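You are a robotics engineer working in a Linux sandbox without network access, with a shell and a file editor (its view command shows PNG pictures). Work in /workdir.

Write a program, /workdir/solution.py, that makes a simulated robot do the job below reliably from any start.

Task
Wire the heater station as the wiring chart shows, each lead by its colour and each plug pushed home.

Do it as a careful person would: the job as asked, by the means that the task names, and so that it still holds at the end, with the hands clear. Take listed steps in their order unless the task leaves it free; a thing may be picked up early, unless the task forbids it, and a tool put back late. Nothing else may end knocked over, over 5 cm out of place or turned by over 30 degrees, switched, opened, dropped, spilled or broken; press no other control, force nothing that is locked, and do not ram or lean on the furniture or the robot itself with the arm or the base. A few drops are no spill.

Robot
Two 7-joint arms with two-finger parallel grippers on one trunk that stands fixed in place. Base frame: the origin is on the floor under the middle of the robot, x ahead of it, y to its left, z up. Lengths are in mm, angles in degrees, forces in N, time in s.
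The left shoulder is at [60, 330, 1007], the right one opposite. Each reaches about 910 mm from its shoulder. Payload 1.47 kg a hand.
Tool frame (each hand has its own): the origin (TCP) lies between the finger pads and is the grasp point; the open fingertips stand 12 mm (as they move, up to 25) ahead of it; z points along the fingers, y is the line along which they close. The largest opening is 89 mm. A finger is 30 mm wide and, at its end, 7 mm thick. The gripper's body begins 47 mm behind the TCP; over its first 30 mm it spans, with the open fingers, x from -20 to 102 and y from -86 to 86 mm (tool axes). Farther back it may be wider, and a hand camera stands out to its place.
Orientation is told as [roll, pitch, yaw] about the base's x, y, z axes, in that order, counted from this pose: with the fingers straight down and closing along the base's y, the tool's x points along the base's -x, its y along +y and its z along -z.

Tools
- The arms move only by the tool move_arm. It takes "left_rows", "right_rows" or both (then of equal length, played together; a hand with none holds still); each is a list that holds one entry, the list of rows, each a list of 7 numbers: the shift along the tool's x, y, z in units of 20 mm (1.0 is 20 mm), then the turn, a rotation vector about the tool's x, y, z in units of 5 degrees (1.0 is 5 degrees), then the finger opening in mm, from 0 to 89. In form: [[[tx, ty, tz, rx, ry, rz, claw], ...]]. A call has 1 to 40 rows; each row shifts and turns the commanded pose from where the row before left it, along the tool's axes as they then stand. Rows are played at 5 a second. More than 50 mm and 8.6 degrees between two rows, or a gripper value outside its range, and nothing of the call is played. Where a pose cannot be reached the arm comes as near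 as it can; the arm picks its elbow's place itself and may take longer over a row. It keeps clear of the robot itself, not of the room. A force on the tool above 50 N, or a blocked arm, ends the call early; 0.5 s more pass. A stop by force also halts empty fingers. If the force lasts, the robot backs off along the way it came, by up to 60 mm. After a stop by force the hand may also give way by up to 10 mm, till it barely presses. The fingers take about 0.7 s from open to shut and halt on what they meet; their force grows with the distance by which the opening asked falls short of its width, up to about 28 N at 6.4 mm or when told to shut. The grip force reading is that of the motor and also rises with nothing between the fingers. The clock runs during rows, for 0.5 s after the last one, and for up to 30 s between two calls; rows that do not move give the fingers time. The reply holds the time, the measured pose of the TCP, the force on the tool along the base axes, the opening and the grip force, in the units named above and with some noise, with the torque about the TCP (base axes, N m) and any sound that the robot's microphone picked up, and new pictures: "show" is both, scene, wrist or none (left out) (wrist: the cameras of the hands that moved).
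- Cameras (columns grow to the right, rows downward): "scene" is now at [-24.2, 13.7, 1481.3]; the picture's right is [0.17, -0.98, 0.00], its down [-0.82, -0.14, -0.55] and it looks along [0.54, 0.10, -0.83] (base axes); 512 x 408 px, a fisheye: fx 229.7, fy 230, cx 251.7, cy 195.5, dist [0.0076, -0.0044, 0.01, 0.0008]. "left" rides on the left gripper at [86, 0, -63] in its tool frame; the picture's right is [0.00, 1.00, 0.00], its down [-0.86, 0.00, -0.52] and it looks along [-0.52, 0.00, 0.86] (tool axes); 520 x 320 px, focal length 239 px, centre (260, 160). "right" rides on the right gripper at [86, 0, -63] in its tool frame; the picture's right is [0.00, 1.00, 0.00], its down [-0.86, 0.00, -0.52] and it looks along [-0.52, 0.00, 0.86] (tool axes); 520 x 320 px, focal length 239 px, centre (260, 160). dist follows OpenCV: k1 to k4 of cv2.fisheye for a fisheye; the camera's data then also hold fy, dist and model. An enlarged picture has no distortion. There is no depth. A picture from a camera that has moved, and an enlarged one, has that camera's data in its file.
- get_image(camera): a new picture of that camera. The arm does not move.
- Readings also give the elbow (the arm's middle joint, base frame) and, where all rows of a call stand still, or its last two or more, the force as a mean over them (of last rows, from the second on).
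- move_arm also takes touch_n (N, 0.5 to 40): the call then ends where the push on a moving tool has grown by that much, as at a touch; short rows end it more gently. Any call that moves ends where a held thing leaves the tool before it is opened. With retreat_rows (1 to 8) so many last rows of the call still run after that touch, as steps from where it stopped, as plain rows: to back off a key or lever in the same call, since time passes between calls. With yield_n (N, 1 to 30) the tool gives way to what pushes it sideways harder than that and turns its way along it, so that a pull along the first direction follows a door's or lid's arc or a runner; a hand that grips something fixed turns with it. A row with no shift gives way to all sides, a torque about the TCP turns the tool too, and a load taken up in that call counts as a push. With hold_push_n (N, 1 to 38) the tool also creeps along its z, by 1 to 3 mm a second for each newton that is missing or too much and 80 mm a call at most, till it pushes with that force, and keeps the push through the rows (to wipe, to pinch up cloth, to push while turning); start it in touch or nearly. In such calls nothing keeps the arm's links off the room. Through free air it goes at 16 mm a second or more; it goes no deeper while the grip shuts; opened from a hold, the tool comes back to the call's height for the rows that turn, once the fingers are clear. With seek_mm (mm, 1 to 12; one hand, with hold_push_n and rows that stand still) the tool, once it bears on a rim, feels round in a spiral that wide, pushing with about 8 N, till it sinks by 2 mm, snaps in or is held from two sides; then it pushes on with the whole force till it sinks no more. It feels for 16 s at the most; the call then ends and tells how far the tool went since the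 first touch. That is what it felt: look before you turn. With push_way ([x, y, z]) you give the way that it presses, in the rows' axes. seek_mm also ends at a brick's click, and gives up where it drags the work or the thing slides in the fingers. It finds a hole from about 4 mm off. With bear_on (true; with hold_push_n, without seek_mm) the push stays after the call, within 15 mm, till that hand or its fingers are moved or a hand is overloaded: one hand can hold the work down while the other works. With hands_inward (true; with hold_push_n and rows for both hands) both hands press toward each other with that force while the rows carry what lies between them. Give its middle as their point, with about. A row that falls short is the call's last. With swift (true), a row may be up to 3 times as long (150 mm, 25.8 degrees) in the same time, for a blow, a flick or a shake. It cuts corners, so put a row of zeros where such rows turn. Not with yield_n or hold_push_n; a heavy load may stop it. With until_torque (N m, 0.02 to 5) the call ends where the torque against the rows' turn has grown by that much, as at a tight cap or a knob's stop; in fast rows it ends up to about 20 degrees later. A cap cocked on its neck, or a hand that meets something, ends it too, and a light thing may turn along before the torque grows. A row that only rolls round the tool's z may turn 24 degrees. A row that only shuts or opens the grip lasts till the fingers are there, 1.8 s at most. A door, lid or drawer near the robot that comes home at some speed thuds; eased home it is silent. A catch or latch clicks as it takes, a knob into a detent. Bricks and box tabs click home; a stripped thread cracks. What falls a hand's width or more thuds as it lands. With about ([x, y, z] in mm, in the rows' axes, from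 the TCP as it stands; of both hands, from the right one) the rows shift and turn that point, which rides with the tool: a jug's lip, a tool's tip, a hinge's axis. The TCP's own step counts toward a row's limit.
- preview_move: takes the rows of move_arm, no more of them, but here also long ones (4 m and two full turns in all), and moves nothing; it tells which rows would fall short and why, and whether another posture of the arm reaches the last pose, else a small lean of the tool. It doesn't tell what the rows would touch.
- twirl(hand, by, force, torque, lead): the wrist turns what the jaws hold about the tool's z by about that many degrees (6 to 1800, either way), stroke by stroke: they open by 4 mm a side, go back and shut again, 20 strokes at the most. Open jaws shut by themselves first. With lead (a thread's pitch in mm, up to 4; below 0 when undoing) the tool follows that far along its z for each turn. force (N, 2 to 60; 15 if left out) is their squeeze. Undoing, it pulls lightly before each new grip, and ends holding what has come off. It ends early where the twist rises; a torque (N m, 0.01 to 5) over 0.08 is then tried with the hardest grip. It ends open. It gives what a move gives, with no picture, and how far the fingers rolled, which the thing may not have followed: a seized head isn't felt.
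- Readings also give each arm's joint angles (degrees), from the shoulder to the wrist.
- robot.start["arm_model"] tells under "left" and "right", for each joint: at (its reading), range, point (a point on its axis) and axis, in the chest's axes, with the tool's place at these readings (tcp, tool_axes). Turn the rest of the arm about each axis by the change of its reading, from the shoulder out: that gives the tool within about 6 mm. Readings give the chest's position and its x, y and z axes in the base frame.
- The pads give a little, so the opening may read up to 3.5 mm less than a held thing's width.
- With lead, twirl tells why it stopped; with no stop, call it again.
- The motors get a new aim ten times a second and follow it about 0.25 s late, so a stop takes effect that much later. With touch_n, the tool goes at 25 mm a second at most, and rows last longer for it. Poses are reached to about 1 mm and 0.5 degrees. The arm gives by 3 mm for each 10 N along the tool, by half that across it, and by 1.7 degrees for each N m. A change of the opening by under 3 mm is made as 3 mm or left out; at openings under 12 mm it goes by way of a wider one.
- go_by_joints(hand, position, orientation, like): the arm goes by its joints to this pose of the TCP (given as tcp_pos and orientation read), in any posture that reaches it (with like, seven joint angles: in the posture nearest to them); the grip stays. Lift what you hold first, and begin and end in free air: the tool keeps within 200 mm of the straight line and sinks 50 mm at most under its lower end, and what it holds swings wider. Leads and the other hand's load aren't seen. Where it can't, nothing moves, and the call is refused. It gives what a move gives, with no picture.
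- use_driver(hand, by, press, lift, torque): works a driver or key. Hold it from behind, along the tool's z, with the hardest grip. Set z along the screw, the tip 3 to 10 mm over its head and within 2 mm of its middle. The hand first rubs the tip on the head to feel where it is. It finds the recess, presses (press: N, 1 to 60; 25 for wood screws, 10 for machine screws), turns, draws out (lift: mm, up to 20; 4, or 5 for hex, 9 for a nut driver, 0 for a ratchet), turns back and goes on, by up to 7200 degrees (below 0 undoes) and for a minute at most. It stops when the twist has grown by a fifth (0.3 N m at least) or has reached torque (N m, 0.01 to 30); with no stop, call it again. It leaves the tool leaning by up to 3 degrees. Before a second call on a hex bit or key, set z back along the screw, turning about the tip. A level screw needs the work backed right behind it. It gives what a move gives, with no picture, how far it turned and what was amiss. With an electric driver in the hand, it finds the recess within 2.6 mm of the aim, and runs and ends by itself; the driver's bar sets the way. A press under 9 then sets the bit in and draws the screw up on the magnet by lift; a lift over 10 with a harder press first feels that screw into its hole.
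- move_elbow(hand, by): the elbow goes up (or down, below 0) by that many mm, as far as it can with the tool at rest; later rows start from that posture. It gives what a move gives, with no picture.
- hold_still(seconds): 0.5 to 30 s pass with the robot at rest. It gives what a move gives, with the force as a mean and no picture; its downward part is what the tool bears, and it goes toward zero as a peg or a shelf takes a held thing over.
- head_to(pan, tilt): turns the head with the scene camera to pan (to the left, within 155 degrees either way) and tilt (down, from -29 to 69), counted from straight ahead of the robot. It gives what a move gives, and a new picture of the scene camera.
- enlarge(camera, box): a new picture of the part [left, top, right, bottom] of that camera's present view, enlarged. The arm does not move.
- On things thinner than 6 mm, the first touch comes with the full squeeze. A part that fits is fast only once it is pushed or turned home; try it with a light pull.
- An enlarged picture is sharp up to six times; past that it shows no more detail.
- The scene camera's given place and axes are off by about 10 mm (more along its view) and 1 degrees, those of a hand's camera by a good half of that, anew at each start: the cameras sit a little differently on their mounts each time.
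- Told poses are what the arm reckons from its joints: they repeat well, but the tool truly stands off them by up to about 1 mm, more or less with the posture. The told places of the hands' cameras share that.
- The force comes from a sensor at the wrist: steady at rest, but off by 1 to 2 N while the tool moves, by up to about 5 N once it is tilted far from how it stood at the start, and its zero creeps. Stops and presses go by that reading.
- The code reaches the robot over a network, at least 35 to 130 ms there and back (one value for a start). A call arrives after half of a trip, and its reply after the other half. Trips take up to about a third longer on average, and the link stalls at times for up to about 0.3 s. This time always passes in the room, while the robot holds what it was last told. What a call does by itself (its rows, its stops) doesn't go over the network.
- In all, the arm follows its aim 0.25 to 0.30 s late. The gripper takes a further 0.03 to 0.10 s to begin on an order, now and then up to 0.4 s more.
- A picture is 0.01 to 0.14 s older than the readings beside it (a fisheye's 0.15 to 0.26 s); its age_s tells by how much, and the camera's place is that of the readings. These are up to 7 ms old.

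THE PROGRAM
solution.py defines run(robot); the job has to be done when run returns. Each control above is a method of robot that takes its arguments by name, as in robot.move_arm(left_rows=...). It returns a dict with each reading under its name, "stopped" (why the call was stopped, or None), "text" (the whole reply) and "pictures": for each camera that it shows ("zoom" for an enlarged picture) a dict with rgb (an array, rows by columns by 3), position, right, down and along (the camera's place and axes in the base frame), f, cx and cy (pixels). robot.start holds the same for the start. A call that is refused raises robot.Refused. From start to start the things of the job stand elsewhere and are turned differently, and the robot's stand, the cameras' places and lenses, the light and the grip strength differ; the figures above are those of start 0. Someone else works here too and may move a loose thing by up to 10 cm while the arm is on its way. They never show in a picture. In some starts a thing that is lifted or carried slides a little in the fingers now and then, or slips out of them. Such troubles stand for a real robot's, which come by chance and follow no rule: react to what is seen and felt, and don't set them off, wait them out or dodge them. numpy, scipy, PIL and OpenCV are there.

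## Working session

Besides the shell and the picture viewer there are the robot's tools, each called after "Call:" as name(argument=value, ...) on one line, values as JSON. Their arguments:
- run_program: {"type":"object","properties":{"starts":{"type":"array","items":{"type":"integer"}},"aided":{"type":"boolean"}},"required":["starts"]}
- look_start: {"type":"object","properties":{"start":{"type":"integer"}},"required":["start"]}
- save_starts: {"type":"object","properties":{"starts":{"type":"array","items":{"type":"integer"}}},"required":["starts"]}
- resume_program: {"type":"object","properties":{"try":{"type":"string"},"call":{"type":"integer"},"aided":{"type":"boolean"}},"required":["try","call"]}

Start 0 reads:
clock: 0.0
left_tcp_pos: [427.8, 177.2, 1045.4]
left_orientation: [0.0, 0.0, 0.1]
left_wrist_force: [0.0, 0.0, 0.0]
left_torque: [0.0, 0.0, 0.0]
left_finger_gap: 88.8
left_grasp_force: 0.1
left_joint angles: [39.4, -16.3, -14.7, 120.3, -4.2, 75.6, -153.6]
left_elbow: [41.9, 361.9, 1302.3]
right_tcp_pos: [370.0, -128.3, 1108.9]
right_orientation: [0.0, 0.0, 0.0]
right_wrist_force: [0.0, 0.0, 0.0]
right_torque: [0.0, 0.0, 0.0]
right_finger_gap: 88.8
right_grasp_force: 0.0
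right_joint angles: [58.2, -22.0, -19.7, 113.9, -7.3, 87.0, -139.8]
right_elbow: [41.0, -394.1, 1297.0]
chest position: [0.2, -0.3, 1006.9]
chest axes: [[1.0, 0.0004, 0.0], [-0.0004, 1.0, 0.0], [0.0, 0.0, 1.0]]
head pan, tilt: [10.0, 56.4]
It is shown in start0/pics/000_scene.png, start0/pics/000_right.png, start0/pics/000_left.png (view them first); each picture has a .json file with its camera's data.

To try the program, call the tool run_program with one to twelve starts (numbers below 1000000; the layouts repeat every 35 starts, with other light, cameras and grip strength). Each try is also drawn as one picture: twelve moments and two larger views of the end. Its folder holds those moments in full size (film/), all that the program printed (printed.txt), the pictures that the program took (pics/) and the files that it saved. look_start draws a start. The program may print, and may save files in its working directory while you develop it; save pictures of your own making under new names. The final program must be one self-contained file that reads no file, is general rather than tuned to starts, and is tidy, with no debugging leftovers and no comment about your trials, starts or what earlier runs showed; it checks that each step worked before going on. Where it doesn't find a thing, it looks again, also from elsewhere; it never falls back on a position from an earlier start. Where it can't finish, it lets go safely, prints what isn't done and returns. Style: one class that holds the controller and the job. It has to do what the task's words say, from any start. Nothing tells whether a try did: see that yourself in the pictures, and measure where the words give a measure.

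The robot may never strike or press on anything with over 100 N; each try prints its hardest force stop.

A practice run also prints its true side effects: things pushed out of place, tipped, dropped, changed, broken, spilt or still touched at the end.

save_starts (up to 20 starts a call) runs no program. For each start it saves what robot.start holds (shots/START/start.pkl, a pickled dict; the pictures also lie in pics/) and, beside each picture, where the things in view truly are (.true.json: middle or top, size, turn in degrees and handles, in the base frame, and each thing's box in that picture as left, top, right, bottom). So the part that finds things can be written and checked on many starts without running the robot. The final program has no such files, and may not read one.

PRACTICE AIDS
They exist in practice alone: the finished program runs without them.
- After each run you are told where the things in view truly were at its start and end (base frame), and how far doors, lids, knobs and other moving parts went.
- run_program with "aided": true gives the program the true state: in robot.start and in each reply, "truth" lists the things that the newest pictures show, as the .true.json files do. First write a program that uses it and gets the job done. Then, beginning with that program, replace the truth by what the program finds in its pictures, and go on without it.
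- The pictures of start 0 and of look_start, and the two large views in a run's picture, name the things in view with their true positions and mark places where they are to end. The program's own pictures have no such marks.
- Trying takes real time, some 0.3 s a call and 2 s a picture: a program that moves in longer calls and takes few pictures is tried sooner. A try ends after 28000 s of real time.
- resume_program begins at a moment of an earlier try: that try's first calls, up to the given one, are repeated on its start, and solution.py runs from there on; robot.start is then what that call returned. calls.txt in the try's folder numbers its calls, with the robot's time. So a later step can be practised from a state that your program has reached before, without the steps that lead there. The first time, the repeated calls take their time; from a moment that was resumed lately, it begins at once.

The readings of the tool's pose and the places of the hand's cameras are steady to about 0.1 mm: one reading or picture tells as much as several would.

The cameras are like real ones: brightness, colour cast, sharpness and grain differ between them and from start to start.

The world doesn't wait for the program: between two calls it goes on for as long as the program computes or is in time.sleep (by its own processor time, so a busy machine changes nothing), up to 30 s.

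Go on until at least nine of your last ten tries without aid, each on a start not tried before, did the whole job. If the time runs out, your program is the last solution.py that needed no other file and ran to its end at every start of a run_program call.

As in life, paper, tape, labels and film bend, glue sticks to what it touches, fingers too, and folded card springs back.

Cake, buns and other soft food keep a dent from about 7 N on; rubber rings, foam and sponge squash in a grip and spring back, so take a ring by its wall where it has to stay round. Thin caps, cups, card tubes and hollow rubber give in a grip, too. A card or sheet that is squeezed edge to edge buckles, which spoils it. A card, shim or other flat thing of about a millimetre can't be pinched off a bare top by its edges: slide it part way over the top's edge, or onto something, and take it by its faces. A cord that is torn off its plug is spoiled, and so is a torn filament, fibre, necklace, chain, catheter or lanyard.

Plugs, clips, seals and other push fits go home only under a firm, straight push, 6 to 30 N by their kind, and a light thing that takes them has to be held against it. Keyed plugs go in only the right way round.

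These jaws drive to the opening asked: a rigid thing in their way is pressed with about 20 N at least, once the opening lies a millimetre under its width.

```bash
cd /workdir; ls -laR . | head -50; cat start0/pics/*.json; nproc; free -g; python3 -c "import cv2, numpy, scipy; print(cv2.__version__, numpy.__version__, scipy.__version__)"
```

```text
.:
total 16
drwxr-xr-x  4 agent agent 4096 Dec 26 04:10 .
drwxr-xr-x 22 root  root  4096 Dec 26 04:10 ..
drwxr-xr-x  2 agent agent 4096 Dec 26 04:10 pics
drwxr-xr-x  3 agent agent 4096 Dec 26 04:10 start0

./pics:
total 8
drwxr-xr-x 2 agent agent 4096 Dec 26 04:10 .
drwxr-xr-x 4 agent agent 4096 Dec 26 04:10 ..

./start0:
total 12
drwxr-xr-x 3 agent agent 4096 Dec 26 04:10 .
drwxr-xr-x 4 agent agent 4096 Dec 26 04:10 ..
drwxr-xr-x 2 agent agent 4096 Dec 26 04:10 pics

./start0/pics:
total 772
drwxr-xr-x 2 agent agent   4096 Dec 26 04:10 .
drwxr-xr-x 3 agent agent   4096 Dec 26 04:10 ..
-rw-r--r-- 1 agent agent    191 Jan  1  1970 000_left.json
-rw-r--r-- 1 agent agent 238384 Jan  1  1970 000_left.png
-rw-r--r-- 1 agent agent    193 Jan  1  1970 000_right.json
-rw-r--r-- 1 agent agent 229666 Jan  1  1970 000_right.png
-rw-r--r-- 1 agent agent    267 Jan  1  1970 000_scene.json
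-rw-r--r-- 1 agent agent 291813 Jan  1  1970 000_scene.png
{"position": [340.7, 176.6, 1107.8], "right": [-0.0012, 1.0, -0.0007], "down": [0.8553, 0.0014, 0.5181], "along": [0.5181, 0.0, -0.8553], "f": 239.2, "cx": 260.0, "cy": 160.0, "age_s": 0.044}{"position": [283.4, -128.8, 1171.2], "right": [-0.0, 1.0, -0.0003], "down": [0.8556, 0.0001, 0.5175], "along": [0.5175, -0.0003, -0.8556], "f": 239.2, "cx": 260.0, "cy": 160.0, "age_s": 0.024}{"position": [-24.2, 13.7, 1481.3], "right": [0.1736, -0.9848, 0.0], "down": [-0.8205, -0.1446, -0.553], "along": [0.5446, 0.096, -0.8332], "f": 229.7, "cx": 251.7, "cy": 195.5, "fy": 230.0, "dist": [0.0076, -0.0044, 0.01, 0.0008], "model": "fisheye", "age_s": 0.171}2
               total        used        free      shared  buff/cache   available
Mem:               3           0           3           0           0           3
Swap:              0           0           0
4.12.0 2.3.5 1.16.1
```

View /workdir/start0/pics/000_scene.png

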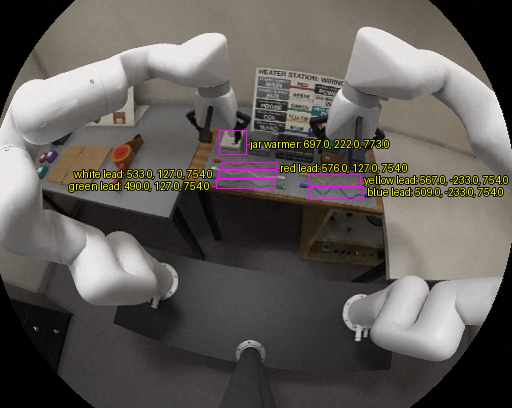

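View /workdir/start0/pics/000_right.png

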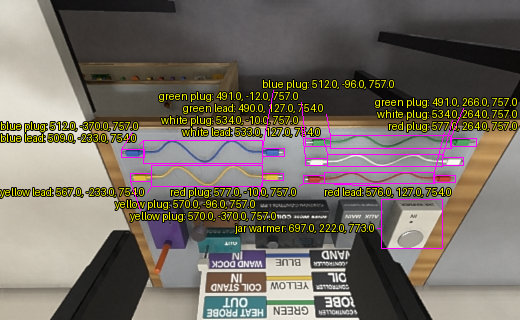

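View /workdir/start0/pics/000_left.png

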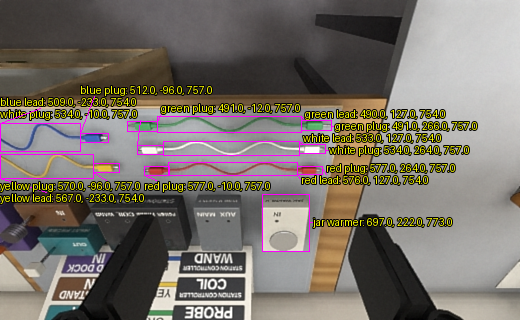

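Call:
save_starts(starts=[0,1,2,3,4,5,6,7,8,9,10,11,12,13,14,15,16,17,18,19])

```text
shots/0: start.pkl, pics/000_scene.true.json, pics/000_right.true.json, pics/000_left.true.json
shots/1: start.pkl, pics/000_scene.true.json, pics/000_right.true.json, pics/000_left.true.json
shots/2: start.pkl, pics/000_scene.true.json, pics/000_right.true.json, pics/000_left.true.json
shots/3: start.pkl, pics/000_scene.true.json, pics/000_right.true.json, pics/000_left.true.json
shots/4: start.pkl, pics/000_scene.true.json, pics/000_right.true.json, pics/000_left.true.json
shots/5: start.pkl, pics/000_scene.true.json, pics/000_right.true.json, pics/000_left.true.json
shots/6: start.pkl, pics/000_scene.true.json, pics/000_right.true.json, pics/000_left.true.json
shots/7: start.pkl, pics/000_scene.true.json, pics/000_right.true.json, pics/000_left.true.json
shots/8: start.pkl, pics/000_scene.true.json, pics/000_right.true.json, pics/000_left.true.json
shots/9: start.pkl, pics/000_scene.true.json, pics/000_right.true.json, pics/000_left.true.json
shots/10: start.pkl, pics/000_scene.true.json, pics/000_right.true.json, pics/000_left.true.json
shots/11: start.pkl, pics/000_scene.true.json, pics/000_right.true.json, pics/000_left.true.json
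shots/12: start.pkl, pics/000_scene.true.json, pics/000_right.true.json, pics/000_left.true.json
shots/13: start.pkl, pics/000_scene.true.json, pics/000_right.true.json, pics/000_left.true.json
shots/14: start.pkl, pics/000_scene.true.json, pics/000_right.true.json, pics/000_left.true.json
shots/15: start.pkl, pics/000_scene.true.json, pics/000_right.true.json, pics/000_left.true.json
shots/16: start.pkl, pics/000_scene.true.json, pics/000_right.true.json, pics/000_left.true.json
shots/17: start.pkl, pics/000_scene.true.json, pics/000_right.true.json, pics/000_left.true.json
shots/18: start.pkl, pics/000_scene.true.json, pics/000_right.true.json, pics/000_left.true.json
shots/19: start.pkl, pics/000_scene.true.json, pics/000_right.true.json, pics/000_left.true.json
```

Call:
look_start(start=1)

```text
clock: 0.0
left_tcp_pos: [440.4, 141.6, 1000.9]
left_orientation: [0.0, 0.0, 0.1]
left_wrist_force: [0.0, 0.0, 0.0]
left_torque: [0.0, 0.0, 0.0]
left_finger_gap: 88.7
left_grasp_force: 0.1
left_joint angles: [40.0, -10.0, -12.7, 121.8, -2.3, 68.0, -151.7]
left_elbow: [67.4, 339.0, 1304.0]
right_tcp_pos: [427.6, -177.5, 1075.9]
right_orientation: [0.1, -0.1, 0.2]
right_wrist_force: [0.0, 0.0, 0.0]
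right_torque: [0.0, 0.0, 0.0]
right_finger_gap: 88.7
right_grasp_force: 0.1
right_joint angles: [83.4, -26.6, -48.2, 114.6, -19.6, 84.0, -139.8]
right_elbow: [88.1, -434.1, 1284.9]
chest position: [-0.0, -0.0, 1007.0]
chest axes: [[1.0, 0.0004, 0.0], [-0.0004, 1.0, 0.0], [0.0, 0.0, 1.0]]
head pan, tilt: [-10.0, 55.6]
pictures: runs/002_start1/pics/000_scene.png, runs/002_start1/pics/000_right.png, runs/002_start1/pics/000_left.png
```

```bash
cd /workdir; cat shots/0/pics/000_right.true.json; echo; cat shots/0/pics/000_scene.true.json; echo; python3 -c "
import pickle
s=pickle.load(open('shots/0/start.pkl','rb'))
for k,v in s.items():
    if k=='pictures':
        for c,p in v.items(): print(c,{a:(b.shape if hasattr(b,'shape') and b.size>10 else b) for a,b in p.items()})
    else: print(k,v)
"
```

```text
{"time_s": 0.0, "things": [{"name": "red lead", "centre": [576.0, 127.0, 754.0], "corners": [[577.0, 244.0, 757.0], [577.0, 10.0, 757.0], [577.0, 10.0, 757.0], [577.0, 244.0, 757.0]], "top_z": 757.0, "box": [324, 172, 434, 183]}, {"name": "red plug", "centre": [577.0, 264.0, 757.0], "size": [13.0, 13.0, 44.0], "yaw": 43.0, "tilt": 90, "foot_top_z": [751.0, 764.0], "box": [433, 175, 455, 182]}, {"name": "red plug", "centre": [577.0, -10.0, 757.0], "size": [13.0, 13.0, 44.0], "yaw": 135.0, "tilt": 90, "foot_top_z": [751.0, 764.0], "box": [303, 175, 324, 183]}, {"name": "white lead", "centre": [533.0, 127.0, 754.0], "corners": [[534.0, 244.0, 757.0], [534.0, 10.0, 757.0], [534.0, 10.0, 757.0], [534.0, 244.0, 757.0]], "top_z": 757.0, "box": [327, 154, 442, 166]}, {"name": "white plug", "centre": [534.0, 264.0, 757.0], "size": [13.0, 13.0, 44.0], "yaw": 43.0, "tilt": 90, "foot_top_z": [751.0, 764.0], "box": [442, 157, 463, 165]}, {"name": "white plug", "centre": [534.0, -10.0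, 757.0], "size": [13.0, 13.0, 44.0], "yaw": 135.0, "tilt": 90, "foot_top_z": [751.0, 764.0], "box": [305, 158, 327, 165]}, {"name": "green lead", "centre": [490.0, 127.0, 754.0], "corners": [[491.0, 244.0, 757.0], [491.0, 10.0, 757.0], [491.0, 10.0, 757.0], [491.0, 244.0, 757.0]], "top_z": 757.0, "box": [330, 135, 451, 148]}, {"name": "green plug", "centre": [491.0, 266.0, 757.0], "size": [13.0, 13.0, 48.0], "yaw": 60.0, "tilt": 90, "foot_top_z": [751.0, 764.0], "box": [450, 138, 476, 146]}, {"name": "green plug", "centre": [491.0, -12.0, 757.0], "size": [13.0, 13.0, 48.0], "yaw": 118.0, "tilt": 90, "foot_top_z": [751.0, 764.0], "box": [305, 138, 330, 146]}, {"name": "yellow lead", "centre": [567.0, -233.0, 754.0], "corners": [[570.0, -116.0, 757.0], [570.0, -350.0, 757.0], [570.0, -350.0, 757.0], [570.0, -116.0, 757.0]], "top_z": 757.0, "box": [151, 165, 262, 186]}, {"name": "yellow plug", "centre": [570.0, -96.0, 757.0], "size": [13.0, 13.0, 44.0], "yaw": 24.0, "tilt": 90, "foot_top_z": [751.0, 764.0], "box": [262, 173, 283, 180]}, {"name": "yellow plug", "centre": [570.0, -370.0, 757.0], "size": [13.0, 13.0, 44.0], "yaw": 150.0, "tilt": 90, "foot_top_z": [751.0, 764.0], "box": [130, 173, 151, 181]}, {"name": "blue lead", "centre": [509.0, -233.0, 754.0], "corners": [[512.0, -116.0, 757.0], [512.0, -350.0, 757.0], [512.0, -350.0, 757.0], [512.0, -116.0, 757.0]], "top_z": 757.0, "box": [143, 140, 262, 163]}, {"name": "blue plug", "centre": [512.0, -96.0, 757.0], "size": [13.0, 13.0, 44.0], "yaw": 24.0, "tilt": 90, "foot_top_z": [751.0, 764.0], "box": [262, 148, 284, 156]}, {"name": "blue plug", "centre": [512.0, -370.0, 757.0], "size": [13.0, 13.0, 44.0], "yaw": 150.0, "tilt": 90, "foot_top_z": [751.0, 764.0], "box": [121, 149, 144, 157]}, {"name": "jar warmer", "centre":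 [697.0, 222.0, 773.0], "size": [85.0, 120.0, 44.0], "yaw": -90.0, "tilt": 0, "foot_top_z": [751.0, 795.0], "box": [381, 199, 442, 248]}]}
{"time_s": 0.0, "things": [{"name": "red lead", "centre": [576.0, 127.0, 754.0], "corners": [[577.0, 244.0, 757.0], [577.0, 10.0, 757.0], [577.0, 10.0, 757.0], [577.0, 244.0, 757.0]], "top_z": 757.0, "box": [222, 162, 276, 170]}, {"name": "red plug", "centre": [577.0, 264.0, 757.0], "size": [13.0, 13.0, 44.0], "yaw": 43.0, "tilt": 90, "foot_top_z": [751.0, 764.0]}, {"name": "red plug", "centre": [577.0, -10.0, 757.0], "size": [13.0, 13.0, 44.0], "yaw": 135.0, "tilt": 90, "foot_top_z": [751.0, 764.0]}, {"name": "white lead", "centre": [533.0, 127.0, 754.0], "corners": [[534.0, 244.0, 757.0], [534.0, 10.0, 757.0], [534.0, 10.0, 757.0], [534.0, 244.0, 757.0]], "top_z": 757.0, "box": [219, 169, 276, 179]}, {"name": "white plug", "centre": [534.0, 264.0, 757.0], "size": [13.0, 13.0, 44.0], "yaw": 43.0, "tilt": 90, "foot_top_z": [751.0, 764.0]}, {"name": "white plug", "centre": [534.0, -10.0, 757.0], "size": [13.0, 13.0, 44.0], "yaw": 135.0, "tilt": 90, "foot_top_z": [751.0, 764.0]}, {"name": "green lead", "centre": [490.0, 127.0, 754.0], "corners": [[491.0, 244.0, 757.0], [491.0, 10.0, 757.0], [491.0, 10.0, 757.0], [491.0, 244.0, 757.0]], "top_z": 757.0, "box": [216, 178, 274, 188]}, {"name": "green plug", "centre": [491.0, 266.0, 757.0], "size": [13.0, 13.0, 48.0], "yaw": 60.0, "tilt": 90, "foot_top_z": [751.0, 764.0]}, {"name": "green plug", "centre": [491.0, -12.0, 757.0], "size": [13.0, 13.0, 48.0], "yaw": 118.0, "tilt": 90, "foot_top_z": [751.0, 764.0]}, {"name": "yellow lead", "centre": [567.0, -233.0, 754.0], "corners": [[570.0, -116.0, 757.0], [570.0, -350.0, 757.0], [570.0, -350.0, 757.0], [570.0, -116.0, 757.0]], "top_z": 757.0,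 "box": [309, 174, 360, 187]}, {"name": "yellow plug", "centre": [570.0, -96.0, 757.0], "size": [13.0, 13.0, 44.0], "yaw": 24.0, "tilt": 90, "foot_top_z": [751.0, 764.0]}, {"name": "yellow plug", "centre": [570.0, -370.0, 757.0], "size": [13.0, 13.0, 44.0], "yaw": 150.0, "tilt": 90, "foot_top_z": [751.0, 764.0]}, {"name": "blue lead", "centre": [509.0, -233.0, 754.0], "corners": [[512.0, -116.0, 757.0], [512.0, -350.0, 757.0], [512.0, -350.0, 757.0], [512.0, -116.0, 757.0]], "top_z": 757.0, "box": [309, 186, 363, 199]}, {"name": "blue plug", "centre": [512.0, -96.0, 757.0], "size": [13.0, 13.0, 44.0], "yaw": 24.0, "tilt": 90, "foot_top_z": [751.0, 764.0]}, {"name": "blue plug", "centre": [512.0, -370.0, 757.0], "size": [13.0, 13.0, 44.0], "yaw": 150.0, "tilt": 90, "foot_top_z": [751.0, 764.0]}, {"name": "jar warmer", "centre": [697.0, 222.0, 773.0], "size": [85.0, 120.0, 44.0], "yaw": -90.0, "tilt": 0, "foot_top_z": [751.0, 795.0], "box": [219, 130, 246, 154]}]}
stopped None
text clock: 0.0
left_tcp_pos: [427.8, 177.2, 1045.4]
left_orientation: [0.0, 0.0, 0.1]
left_wrist_force: [0.0, 0.0, 0.0]
left_torque: [0.0, 0.0, 0.0]
left_finger_gap: 88.8
left_grasp_force: 0.1
left_joint angles: [39.4, -16.3, -14.7, 120.3, -4.2, 75.6, -153.6]
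left_elbow: [41.9, 361.9, 1302.3]
right_tcp_pos: [370.0, -128.3, 1108.9]
right_orientation: [0.0, 0.0, 0.0]
right_wrist_force: [0.0, 0.0, 0.0]
right_torque: [0.0, 0.0, 0.0]
right_finger_gap: 88.8
right_grasp_force: 0.0
right_joint angles: [58.2, -22.0, -19.7, 113.9, -7.3, 87.0, -139.8]
right_elbow: [41.0, -394.1, 1297.0]
chest position: [0.2, -0.3, 1006.9]
chest axes: [[1.0, 0.0004, 0.0], [-0.0004, 1.0, 0.0], [0.0, 0.0, 1.0]]
head pan, tilt: [10.0, 56.4]
clock 0.0
left_tcp_pos [427.8, 177.2, 1045.4]
left_orientation [0.0, 0.0, 0.1]
left_wrist_force [0.0, 0.0, 0.0]
left_torque [0.0, 0.0, 0.0]
left_finger_gap 88.8
left_grasp_force 0.1
left_joint angles [39.4, -16.3, -14.7, 120.3, -4.2, 75.6, -153.6]
left_elbow [41.9, 361.9, 1302.3]
right_tcp_pos [370.0, -128.3, 1108.9]
right_orientation [0.0, 0.0, 0.0]
right_wrist_force [0.0, 0.0, 0.0]
right_torque [0.0, 0.0, 0.0]
right_finger_gap 88.8
right_grasp_force 0.0
right_joint angles [58.2, -22.0, -19.7, 113.9, -7.3, 87.0, -139.8]
right_elbow [41.0, -394.1, 1297.0]
chest position [0.2, -0.3, 1006.9]
chest axes [[1.0, 0.0004, 0.0], [-0.0004, 1.0, 0.0], [0.0, 0.0, 1.0]]
head pan, tilt [10.0, 56.4]
scene {'position': array([ -24.2,   13.7, 1481.3]), 'right': array([ 0.1736, -0.9848,  0.    ]), 'down': array([-0.8205, -0.1446, -0.553 ]), 'along': array([ 0.5446,  0.096 , -0.8332]), 'f': 229.7, 'cx': 251.7, 'cy': 195.5, 'fy': 230.0, 'dist': array([ 0.0076, -0.0044,  0.01  ,  0.0008]), 'model': 'fisheye', 'age_s': 0.171, 'rgb': (408, 512, 3)}
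right {'position': array([ 283.4, -128.8, 1171.2]), 'right': array([-0.e+00,  1.e+00, -3.e-04]), 'down': array([8.556e-01, 1.000e-04, 5.175e-01]), 'along': array([ 5.175e-01, -3.000e-04, -8.556e-01]), 'f': 239.2, 'cx': 260.0, 'cy': 160.0, 'age_s': 0.024, 'rgb': (320, 520, 3)}
left {'position': array([ 340.7,  176.6, 1107.8]), 'right': array([-1.2e-03,  1.0e+00, -7.0e-04]), 'down': array([0.8553, 0.0014, 0.5181]), 'along': array([ 0.5181,  0.    , -0.8553]), 'f': 239.2, 'cx': 260.0, 'cy': 160.0, 'age_s': 0.044, 'rgb': (320, 520, 3)}
arm_model {'left': {'at': [39.39, -16.31, -14.67, 120.26, -4.22, 75.55, -153.61], 'range': [[-175.0, 175.0], [-116.0, 118.0], [-175.0, 175.0], [-3.0, 181.0], [-175.0, 175.0], [-95.0, 178.0], [-175.0, 175.0]], 'point': [[60.0, 330.0, 0.0], [60.0, 330.0, 0.0], [-3.6, 382.2, 281.2], [42.5, 361.5, 295.5], [359.6, 210.9, 285.1], [359.6, 210.9, 285.1], [427.7, 177.2, 188.1]], 'axis': [[0.0, 0.0, -1.0], [0.6346, 0.7728, 0.0], [0.217, -0.1782, -0.9598], [0.4261, 0.9019, -0.0711], [-0.868, 0.4297, 0.249], [0.4437, 0.8962, 0.0001], [-0.0005, 0.0001, 1.0]], 'slides': [False, False, False, False, False, False, False], 'tcp': [427.8, 177.2, 38.3], 'tool_axes': [[-1.0, -0.0008, -0.0005], [-0.0008, 1.0, -0.0001], [0.0005, -0.0001, -1.0]]}, 'right': {'at': [58.21, -22.02, -19.7, 113.9, -7.26, 86.95, -139.78], 'range': [[-175.0, 175.0], [-116.0, 118.0], [-175.0, 175.0], [-3.0, 181.0], [-175.0, 175.0], [-95.0, 178.0], [-175.0, 175.0]], 'point': [[60.0, -330.0, 0.0], [60.0, -330.0, 0.0], [2.1, -423.4, 271.6], [41.3, -393.7, 290.2], [311.9, -177.7, 348.8], [311.9, -177.7, 348.8], [369.9, -128.6, 251.8]], 'axis': [[0.0, 0.0, 1.0], [-0.85, 0.5269, 0.0], [-0.1975, -0.3186, 0.9271], [-0.6355, 0.7617, 0.1264], [0.7624, 0.6449, -0.053], [-0.6458, 0.7635, 0.0002], [0.0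, 0.0003, -1.0]], 'slides': [False, False, False, False, False, False, False], 'tcp': [369.9, -128.6, 102.0], 'tool_axes': [[-1.0, -0.0001, 0.0], [-0.0001, 1.0, 0.0003], [0.0, 0.0003, -1.0]]}}
```

```bash
cd /workdir; python3 -c "
import pickle,numpy as np,cv2
rows=[]
for i in range(0,6):
    s=pickle.load(open(f'shots/{i}/start.pkl','rb'))
    p=s['pictures']
    a=p['scene']['rgb'][40:360]
    rows.append(np.hstack([a,p['left']['rgb'][::-1,::-1],p['right']['rgb'][::-1,::-1]]))
cv2.imwrite('pics/m0.png',np.vstack(rows[:3])[...,::-1])
cv2.imwrite('pics/m1.png',np.vstack(rows[3:])[...,::-1])
"
```

```text
(no output)
```

View /workdir/pics/m0.png

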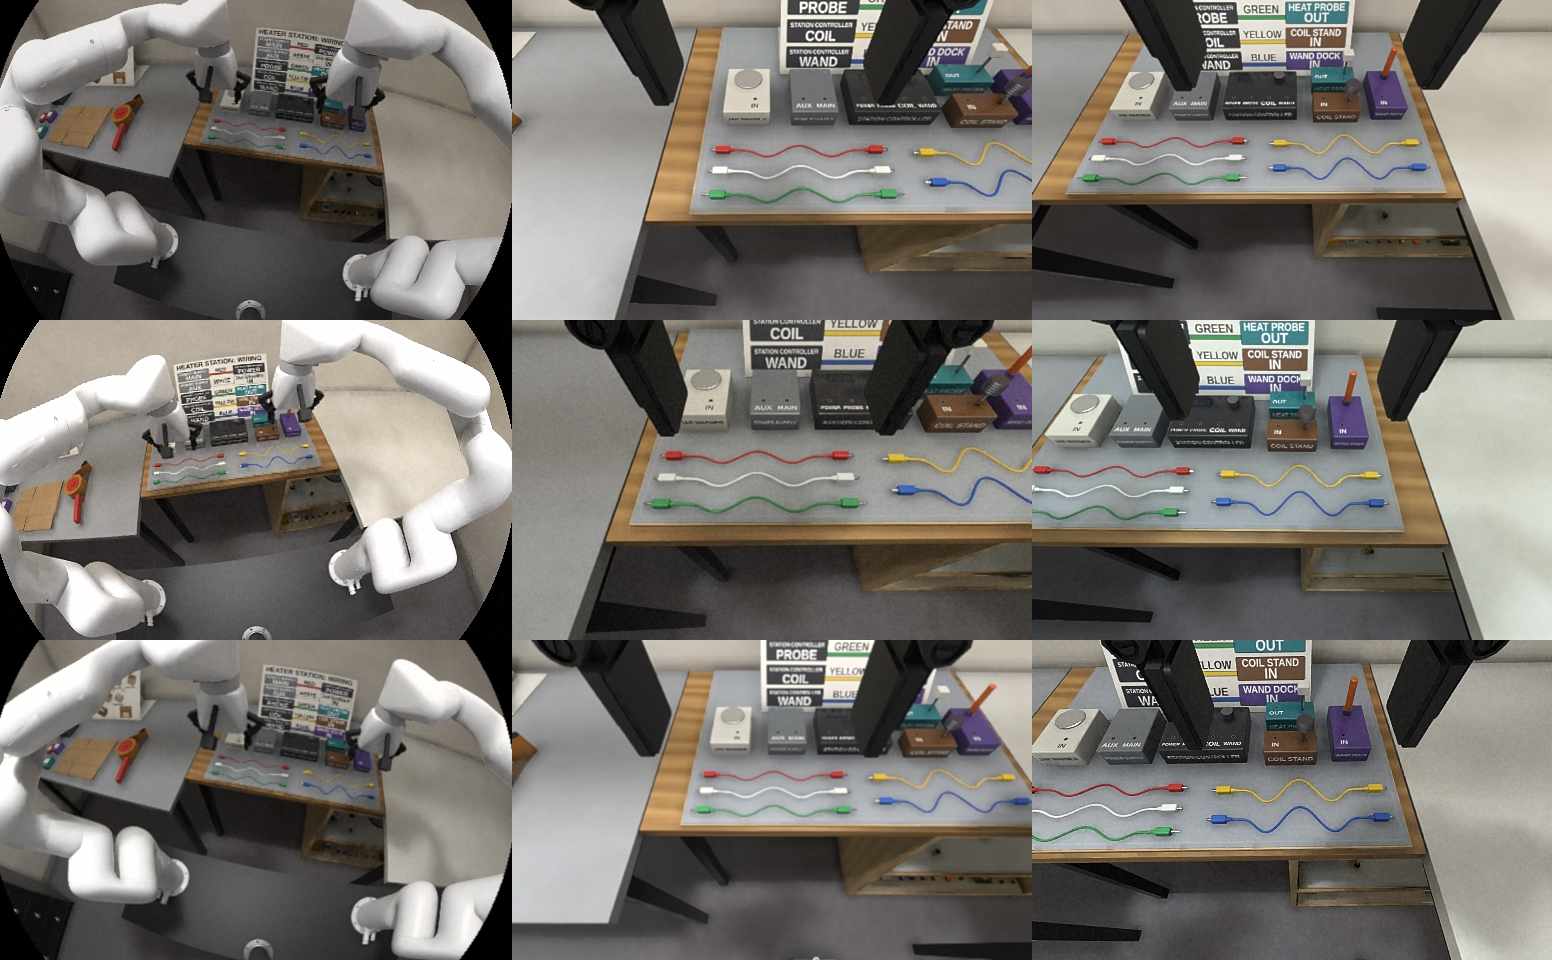

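View /workdir/pics/m1.png

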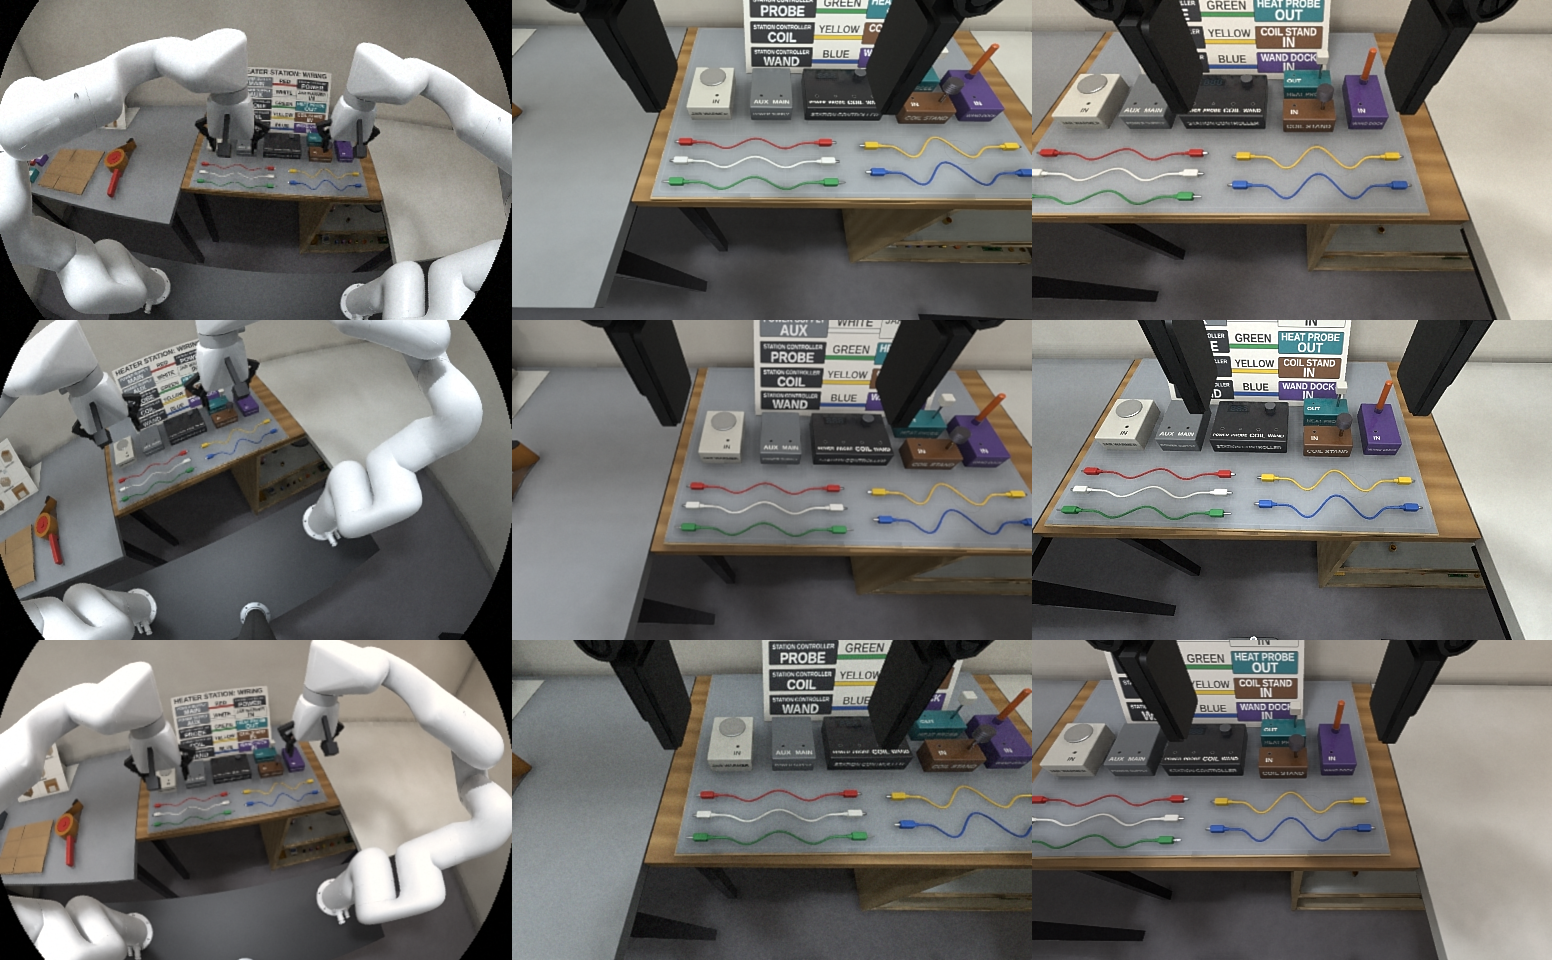

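Call:
save_starts(starts=[20,21,22,23,24,25,26,27,28,29,30,31,32,33,34])

```text
shots/20: start.pkl, pics/000_scene.true.json, pics/000_right.true.json, pics/000_left.true.json
shots/21: start.pkl, pics/000_scene.true.json, pics/000_right.true.json, pics/000_left.true.json
shots/22: start.pkl, pics/000_scene.true.json, pics/000_right.true.json, pics/000_left.true.json
shots/23: start.pkl, pics/000_scene.true.json, pics/000_right.true.json, pics/000_left.true.json
shots/24: start.pkl, pics/000_scene.true.json, pics/000_right.true.json, pics/000_left.true.json
shots/25: start.pkl, pics/000_scene.true.json, pics/000_right.true.json, pics/000_left.true.json
shots/26: start.pkl, pics/000_scene.true.json, pics/000_right.true.json, pics/000_left.true.json
shots/27: start.pkl, pics/000_scene.true.json, pics/000_right.true.json, pics/000_left.true.json
shots/28: start.pkl, pics/000_scene.true.json, pics/000_right.true.json, pics/000_left.true.json
shots/29: start.pkl, pics/000_scene.true.json, pics/000_right.true.json, pics/000_left.true.json
shots/30: start.pkl, pics/000_scene.true.json, pics/000_right.true.json, pics/000_left.true.json
shots/31: start.pkl, pics/000_scene.true.json, pics/000_right.true.json, pics/000_left.true.json
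shots/32: start.pkl, pics/000_scene.true.json, pics/000_right.true.json, pics/000_left.true.json
shots/33: start.pkl, pics/000_scene.true.json, pics/000_right.true.json, pics/000_left.true.json
shots/34: start.pkl, pics/000_scene.true.json, pics/000_right.true.json, pics/000_left.true.json
```

```bash
cd /workdir; python3 -c "
import json,glob,pickle
for i in range(35):
    try: s=pickle.load(open(f'shots/{i}/start.pkl','rb'))
    except Exception as e: continue
    th={}
    for c in ['scene','left','right']:
        for t in json.load(open(f'shots/{i}/pics/000_{c}.true.json'))['things']:
            th[(t['name'],tuple(t['centre']))]=t
    print(i, s['left_tcp_pos'], s['right_tcp_pos'], s['head pan, tilt'], s['chest position'])
    print('   ',' '.join(f\"{k[0].replace(' plug','')}:{int(k[1][0])},{int(k[1][1])},{int(k[1][2])}\"+('/%d'%t['yaw'] if 'plug' not in k[0] else '') for k,t in th.items() if 'lead' not in k[0]))
"
```

```text
0 [427.8, 177.2, 1045.4] [370.0, -128.3, 1108.9] [10.0, 56.4] [0.2, -0.3, 1006.9]
    red:577,264,757 red:577,-10,757 white:534,264,757 white:534,-10,757 green:491,266,757 green:491,-12,757 yellow:570,-96,757 yellow:570,-370,757 blue:512,-96,757 blue:512,-370,757 jar warmer:697,222,773/-90
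1 [440.4, 141.6, 1000.9] [427.6, -177.5, 1075.9] [-10.0, 55.6] [-0.0, -0.0, 1007.0]
    red:590,303,757 red:589,29,757 white:547,303,757 white:546,29,757 green:504,305,757 green:503,27,757 yellow:581,-57,757 yellow:581,-331,757 blue:523,-57,757 blue:523,-331,757 power supply:709,136,771/-90
2 [348.7, 176.8, 1096.7] [424.7, -184.1, 1047.1] [12.2, 57.1] [-0.0, 0.1, 1007.0]
    red:577,304,757 red:577,31,757 white:534,304,757 white:534,31,757 green:491,306,757 green:491,28,757 yellow:571,-56,757 yellow:571,-329,757 blue:513,-56,757 blue:513,-329,757 coil stand:658,-177,796/-90
3 [382.8, 82.2, 1075.2] [416.7, -201.7, 1062.1] [5.0, 47.9] [0.1, 0.1, 1007.1]
    red:571,249,757 red:573,-25,757 white:528,248,757 white:530,-25,757 green:485,250,757 green:487,-28,757 yellow:566,-111,757 yellow:568,-385,757 blue:508,-112,757 blue:510,-385,757 coil stand:654,-233,796/-90
4 [377.7, 105.6, 1109.4] [357.9, -158.6, 1102.3] [-27.5, 60.5] [-0.0, 0.0, 1007.0]
    red:529,259,757 red:526,-14,757 white:486,260,757 white:483,-14,757 green:443,262,757 green:440,-16,757 yellow:518,-101,757 yellow:514,-374,757 blue:460,-100,757 blue:456,-374,757 coil stand:603,-224,796/-91
5 [377.9, 100.2, 1073.9] [383.5, -259.1, 1095.3] [-11.3, 52.9] [-0.0, -0.1, 1007.0]
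    red:530,233,757 red:534,-41,757 white:487,232,757 white:491,-42,757 green:444,234,757 green:448,-44,757 yellow:528,-128,757 yellow:532,-401,757 blue:470,-128,757 blue:474,-402,757 coil stand:617,-248,796/-89
6 [421.8, 190.3, 1065.4] [435.0, -158.6, 1064.9] [13.0, 47.5] [0.1, 0.1, 1007.0]
    red:574,368,757 red:573,94,757 white:531,368,757 white:530,95,757 green:488,371,757 green:487,93,757 yellow:566,8,757 yellow:565,-266,757 blue:508,8,757 blue:507,-265,757 coil stand:653,-114,796/-90
7 [353.1, 170.0, 1102.6] [448.5, -114.9, 1028.5] [8.1, 48.5] [-0.1, 0.1, 1007.0]
    red:573,348,757 red:579,74,757 white:530,347,757 white:536,73,757 green:487,348,757 green:493,70,757 yellow:574,-12,757 yellow:580,-286,757 blue:516,-14,757 blue:522,-287,757 coil stand:664,-132,796/-89
8 [426.3, 180.7, 1017.9] [388.8, -250.4, 1088.2] [-5.1, 61.5] [0.0, 0.2, 1006.9]
    red:631,231,757 red:630,-42,757 white:588,231,757 white:587,-42,757 green:545,234,757 green:544,-44,757 yellow:623,-129,757 yellow:622,-402,757 blue:565,-129,757 blue:564,-402,757 jar warmer:751,189,773/-90
9 [489.3, 347.2, 1039.8] [460.4, -46.5, 1004.1] [18.4, 60.3] [-0.0, -0.0, 1007.0]
    red:575,434,757 red:582,160,757 white:532,433,757 white:539,159,757 green:489,434,757 green:496,156,757 yellow:577,74,757 yellow:583,-200,757 blue:519,72,757 blue:525,-201,757 coil stand:667,-46,796/-89
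10 [401.7, 229.7, 1091.7] [429.5, -172.5, 1063.2] [9.9, 57.9] [-0.2, -0.0, 1006.9]
    red:574,360,757 red:576,86,757 white:531,360,757 white:533,86,757 green:488,362,757 green:490,84,757 yellow:570,0,757 yellow:572,-274,757 blue:512,-1,757 blue:514,-274,757 coil stand:658,-121,796/-90
11 [409.1, 216.8, 1036.9] [432.9, -164.2, 1057.3] [29.0, 44.5] [-0.0, -0.0, 1006.8]
    red:587,356,757 red:584,82,757 white:544,356,757 white:542,82,757 green:501,359,757 green:498,81,757 yellow:577,-4,757 yellow:574,-278,757 blue:519,-4,757 blue:516,-277,757 coil stand:662,-127,796/-91
12 [398.1, 236.9, 1056.3] [453.7, -89.6, 1016.8] [-10.6, 58.8] [0.0, 0.0, 1007.1]
    red:573,348,757 red:574,75,757 white:530,348,757 white:531,75,757 green:487,350,757 green:488,72,757 yellow:567,-12,757 yellow:568,-285,757 blue:509,-12,757 blue:510,-285,757 coil stand:655,-133,796/-90
13 [422.7, 188.6, 1022.4] [435.9, -155.9, 1072.6] [-9.1, 68.8] [0.0, -0.1, 1007.0]
    red:573,343,757 red:574,70,757 white:530,343,757 white:531,70,757 green:487,345,757 green:488,67,757 yellow:568,-17,757 yellow:569,-290,757 blue:510,-17,757 blue:511,-290,757 power supply:694,177,771/-90
14 [365.6, 283.2, 1080.0] [387.0, -59.4, 1095.9] [0.0, 58.9] [0.0, 0.1, 1007.0]
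    red:569,432,757 red:572,159,757 white:526,432,757 white:529,158,757 green:482,433,757 green:486,155,757 yellow:566,72,757 yellow:569,-201,757 blue:508,71,757 blue:511,-202,757 coil stand:654,-49,796/-89
15 [385.7, 68.6, 1057.5] [465.5, -302.3, 1015.5] [1.0, 50.2] [0.1, 0.0, 1007.0]
    red:485,208,757 red:484,-66,757 white:442,208,757 white:441,-66,757 green:399,210,757 green:398,-68,757 yellow:477,-152,757 yellow:477,-426,757 blue:419,-152,757 blue:419,-426,757 coil stand:564,-274,796/-90
16 [399.1, 233.8, 1077.4] [447.4, -117.2, 1027.4] [-13.2, 29.0] [-0.0, -0.1, 1007.3]
    red:572,366,757 red:576,93,757 white:529,366,757 white:533,92,757 green:486,367,757 green:491,89,757 yellow:571,6,757 yellow:576,-267,757 blue:513,5,757 blue:518,-268,757 coil stand:660,-114,796/-89
17 [400.8, 232.2, 1092.6] [436.8, -153.9, 1060.8] [-0.4, 61.5] [0.0, -0.2, 1007.2]
    red:588,346,757 red:588,72,757 white:545,346,757 white:545,72,757 green:502,348,757 green:502,70,757 yellow:581,-14,757 yellow:581,-288,757 blue:523,-14,757 blue:523,-288,757 coil stand:668,-136,796/-90
18 [412.4, 210.7, 1046.6] [381.7, -86.5, 1063.3] [-6.3, 27.8] [-0.1, 0.2, 1007.1]
    red:569,346,757 red:571,73,757 white:526,346,757 white:528,72,757 green:483,348,757 green:485,70,757 yellow:565,-14,757 yellow:567,-288,757 blue:507,-14,757 blue:509,-288,757 power supply:690,180,771/-90
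19 [388.9, 251.0, 1103.3] [379.8, -94.5, 1063.1] [4.9, 48.0] [-0.1, -0.1, 1006.8]
    red:574,336,757 red:578,62,757 white:531,335,757 white:535,61,757 green:488,337,757 green:492,59,757 yellow:572,-25,757 yellow:576,-298,757 blue:514,-25,757 blue:518,-299,757 coil stand:661,-145,796/-89
20 [492.4, 299.7, 1006.0] [516.4, -96.2, 1007.0] [8.8, 51.3] [-0.0, 0.0, 1007.1]
    red:590,418,757 red:588,145,757 white:547,418,757 white:545,145,757 green:504,421,757 green:502,143,757 yellow:580,58,757 yellow:579,-215,757 blue:522,58,757 blue:521,-215,757 coil stand:667,-64,796/-90
21 [404.7, 224.2, 1082.3] [376.9, -106.4, 1081.8] [15.9, 42.0] [0.1, 0.1, 1007.0]
    red:576,363,757 red:573,90,757 white:533,363,757 white:530,90,757 green:490,366,757 green:487,88,757 yellow:566,3,757 yellow:563,-270,757 blue:508,4,757 blue:505,-270,757 coil stand:651,-119,796/-91
22 [424.8, 183.6, 1079.8] [374.2, -117.2, 1073.1] [-2.7, 57.8] [-0.1, -0.0, 1006.9]
    red:580,356,757 red:581,82,757 white:537,355,757 white:538,82,757 green:494,357,757 green:495,79,757 yellow:575,-4,757 yellow:576,-278,757 blue:517,-5,757 blue:518,-278,757 power supply:701,190,771/-90
23 [428.3, 175.5, 1044.3] [376.0, -110.5, 1098.3] [-6.0, 50.0] [-0.1, -0.0, 1006.9]
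    red:576,320,757 red:582,47,757 white:533,319,757 white:539,46,757 green:490,320,757 green:496,42,757 yellow:577,-40,757 yellow:582,-314,757 blue:519,-41,757 blue:524,-315,757 power supply:700,156,771/-89
24 [428.3, 272.8, 1030.3] [379.2, -97.8, 1069.8] [23.4, 42.1] [-0.1, -0.0, 1007.2]
    red:582,317,757 red:582,43,757 white:539,317,757 white:539,43,757 green:496,319,757 green:496,41,757 yellow:575,-43,757 yellow:576,-317,757 blue:517,-43,757 blue:518,-317,757 jar warmer:702,275,773/-90
25 [438.3, 303.5, 1014.7] [444.9, -126.7, 1040.8] [-0.3, 25.7] [0.1, -0.2, 1007.1]
    red:578,393,757 red:577,119,757 white:535,393,757 white:534,119,757 green:492,395,757 green:491,117,757 yellow:570,33,757 yellow:569,-241,757 blue:512,33,757 blue:511,-241,757 coil stand:657,-89,796/-90
26 [401.9, 228.5, 1079.0] [516.7, -86.7, 1046.0] [-20.0, 51.9] [0.1, -0.1, 1006.8]
    red:590,368,757 red:591,95,757 white:547,368,757 white:548,95,757 green:504,370,757 green:505,92,757 yellow:584,8,757 yellow:585,-265,757 blue:526,8,757 blue:527,-265,757 coil stand:671,-113,796/-90
27 [420.7, 192.8, 1029.9] [366.6, -137.6, 1086.0] [-0.8, 48.4] [0.1, 0.0, 1007.0]
    red:571,321,757 red:578,48,757 white:528,320,757 white:535,47,757 green:485,322,757 green:492,44,757 yellow:573,-39,757 yellow:579,-312,757 blue:515,-40,757 blue:521,-314,757 power supply:695,157,771/-89
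28 [433.2, 160.9, 1054.7] [423.8, -187.4, 1084.0] [-19.1, 46.4] [0.0, -0.1, 1006.9]
    red:584,282,757 red:584,8,757 white:541,282,757 white:541,8,757 green:498,284,757 green:498,6,757 yellow:577,-78,757 yellow:577,-352,757 blue:519,-78,757 blue:519,-352,757 coil stand:664,-200,796/-90
29 [359.0, 158.0, 1093.4] [449.3, -111.9, 1018.4] [14.9, 53.9] [0.0, 0.1, 1006.9]
    red:586,353,757 red:587,79,757 white:543,353,757 white:544,79,757 green:500,355,757 green:501,77,757 yellow:581,-7,757 yellow:582,-281,757 blue:523,-8,757 blue:524,-281,757 coil stand:668,-129,796/-90
30 [405.1, 224.1, 1058.1] [382.6, -83.9, 1087.5] [-1.8, 48.1] [0.1, -0.0, 1007.0]
    red:631,384,757 red:626,110,757 white:588,385,757 white:583,111,757 green:545,388,757 green:540,110,757 yellow:617,24,757 yellow:612,-249,757 blue:559,25,757 blue:554,-248,757 power supply:748,215,771/-91
31 [391.8, 245.6, 1105.6] [440.1, -143.7, 1022.3] [10.8, 54.4] [0.1, -0.1, 1007.0]
    red:584,332,757 red:584,58,757 white:541,332,757 white:541,58,757 green:498,334,757 green:498,56,757 yellow:577,-28,757 yellow:577,-302,757 blue:519,-28,757 blue:519,-302,757 coil stand:664,-150,796/-90
32 [391.3, 247.0, 1110.6] [434.5, -159.5, 1058.3] [10.9, 55.4] [0.1, 0.1, 1007.1]
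    red:584,332,757 red:584,58,757 white:541,332,757 white:541,58,757 green:498,334,757 green:498,56,757 yellow:577,-28,757 yellow:577,-302,757 blue:519,-28,757 blue:519,-302,757 coil stand:664,-150,796/-90
33 [409.1, 215.9, 1048.9] [423.5, -186.6, 1073.6] [14.3, 59.4] [0.1, -0.2, 1007.0]
    red:584,332,757 red:584,58,757 white:541,332,757 white:541,58,757 green:498,334,757 green:498,56,757 yellow:577,-28,757 yellow:577,-302,757 blue:519,-28,757 blue:519,-302,757 coil stand:664,-150,796/-90
34 [535.9, 345.3, 1016.1] [441.8, -135.5, 1004.3] [-4.7, 62.6] [0.1, 0.1, 1007.1]
    red:584,332,757 red:584,58,757 white:541,332,757 white:541,58,757 green:498,334,757 green:498,56,757 yellow:577,-28,757 yellow:577,-302,757 blue:519,-28,757 blue:519,-302,757 jar warmer:704,290,773/-90
```

```bash
mkdir -p /workdir/dev && cd /workdir && cat > dev/base.py <<'EOF'
import numpy as np, cv2, pickle
from scipy.spatial.transform import Rotation as Rot
R0 = np.diag([-1.0, 1.0, -1.0])
def rpy2R(o): return Rot.from_euler('xyz', o, degrees=True).as_matrix() @ R0
def R2rpy(R): return Rot.from_matrix(R @ R0).as_euler('xyz', degrees=True)
class B:
    def __init__(s, robot):
        s.r = robot; s.last = robot.start; s.n = 0
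        s.claw = {h: 89.0 if robot.start[h+'_finger_gap']>85 else robot.start[h+'_finger_gap'] for h in ('left','right')}
    def pose(s, h): return np.array(s.last[h+'_tcp_pos'], float), rpy2R(s.last[h+'_orientation'])
    def rows(s, h, p1, R1, claw, step=45, rstep=8, start=None):
        p0, Ra = start or s.pose(h)
        rv = Rot.from_matrix(Ra.T @ R1).as_rotvec()
        n = int(max(1, np.ceil(np.linalg.norm(p1-p0)/step), np.ceil(np.degrees(np.linalg.norm(rv))/rstep)))
        out=[]; d=(np.array(p1)-p0)/n
        for i in range(n):
            Ri = Ra @ Rot.from_rotvec(rv*i/n).as_matrix()
            out.append([*map(float,Ri.T@d/20), *map(float,np.degrees(rv)/n/5), float(claw)])
        return out
    def go(s, h, p, R, claw=None, step=45, rstep=8, **kw):
        if claw is not None: s.claw[h]=claw
        rows = s.rows(h, np.array(p,float), R, s.claw[h], step, rstep)
        for i in range(0,len(rows),40):
            s.last = s.r.move_arm(**{h+'_rows':[rows[i:i+40]]}, **kw)
        q,Rq = s.pose(h)
        print(h,'go',np.round(p,1),'->',q,'rot err %.2f'%np.degrees(Rot.from_matrix(Rq.T@R).magnitude()), s.last['stopped'], 'F',s.last[h+'_wrist_force'],'J',s.last[h+'_joint angles'], 't', s.last['clock'])
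        return s.last
    def save(s, name, pic):
        pickle.dump((pic, {k:v for k,v in s.last.items() if k!='pictures'}), open(name+'.pkl','wb'))
    def img(s, cam, name=None):
        r = s.r.get_image(camera=cam); p=r['pictures'][cam]
        if name: s.save(name,p)
        return p
    def zoom(s, cam, box, name=None):
        r = s.r.enlarge(camera=cam, box=[int(b) for b in box]); p=r['pictures']['zoom']
        if name: s.save(name,p)
        return p
EOF
cat > dev/e1.py <<'EOF'
def run(robot):
    b=B(robot)
    print([ (t['name'],t['centre']) for t in robot.start.get('truth',[])] if isinstance(robot.start.get('truth'),list) else robot.start.get('truth'))
    b.go('right',[370,-400,1100],rpy2R([0,0,0]))
    b.go('left',[560,0,1050],rpy2R([0,-25,0]))
    p=b.img('left','a0')
    z=b.zoom('left',[130,0,390,160],'a1'); print({k:v for k,v in z.items() if k!='rgb'}, z['rgb'].shape)
    z=b.zoom('left',[130,120,390,280],'a2')
    b.go('left',[700,170,900],rpy2R([0,20,0]))
    p=b.img('left','b0')
    z=b.zoom('left',[130,40,390,200],'b1')
    b.go('left',[700,0,920],rpy2R([0,20,0]))
    p=b.img('left','c0')
    z=b.zoom('left',[130,40,390,200],'c1')
    b.go('left',[560,0,850],rpy2R([0,20,0]))
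    p=b.img('left','d0')
    z=b.zoom('left',[195,60,325,200],'d1'); print({k:v for k,v in z.items() if k!='rgb'}, z['rgb'].shape)
    b.go('left',[450,300,1050],rpy2R([0,0,0]))
    b.go('right',[660,-200,1000],rpy2R([0,20,0]))
    p=b.img('right','e0')
    z=b.zoom('right',[130,40,390,200],'e1')
    b.go('right',[400,-400,1100],rpy2R([0,0,0]))
    r=robot.head_to(pan=0,tilt=40); print(r['text'])
    z=b.zoom('scene',[170,120,340,260],'f1'); print({k:v for k,v in z.items() if k!='rgb'}, z['rgb'].shape)
EOF
cat dev/base.py dev/e1.py > solution.py
```

```text
(no output)
```

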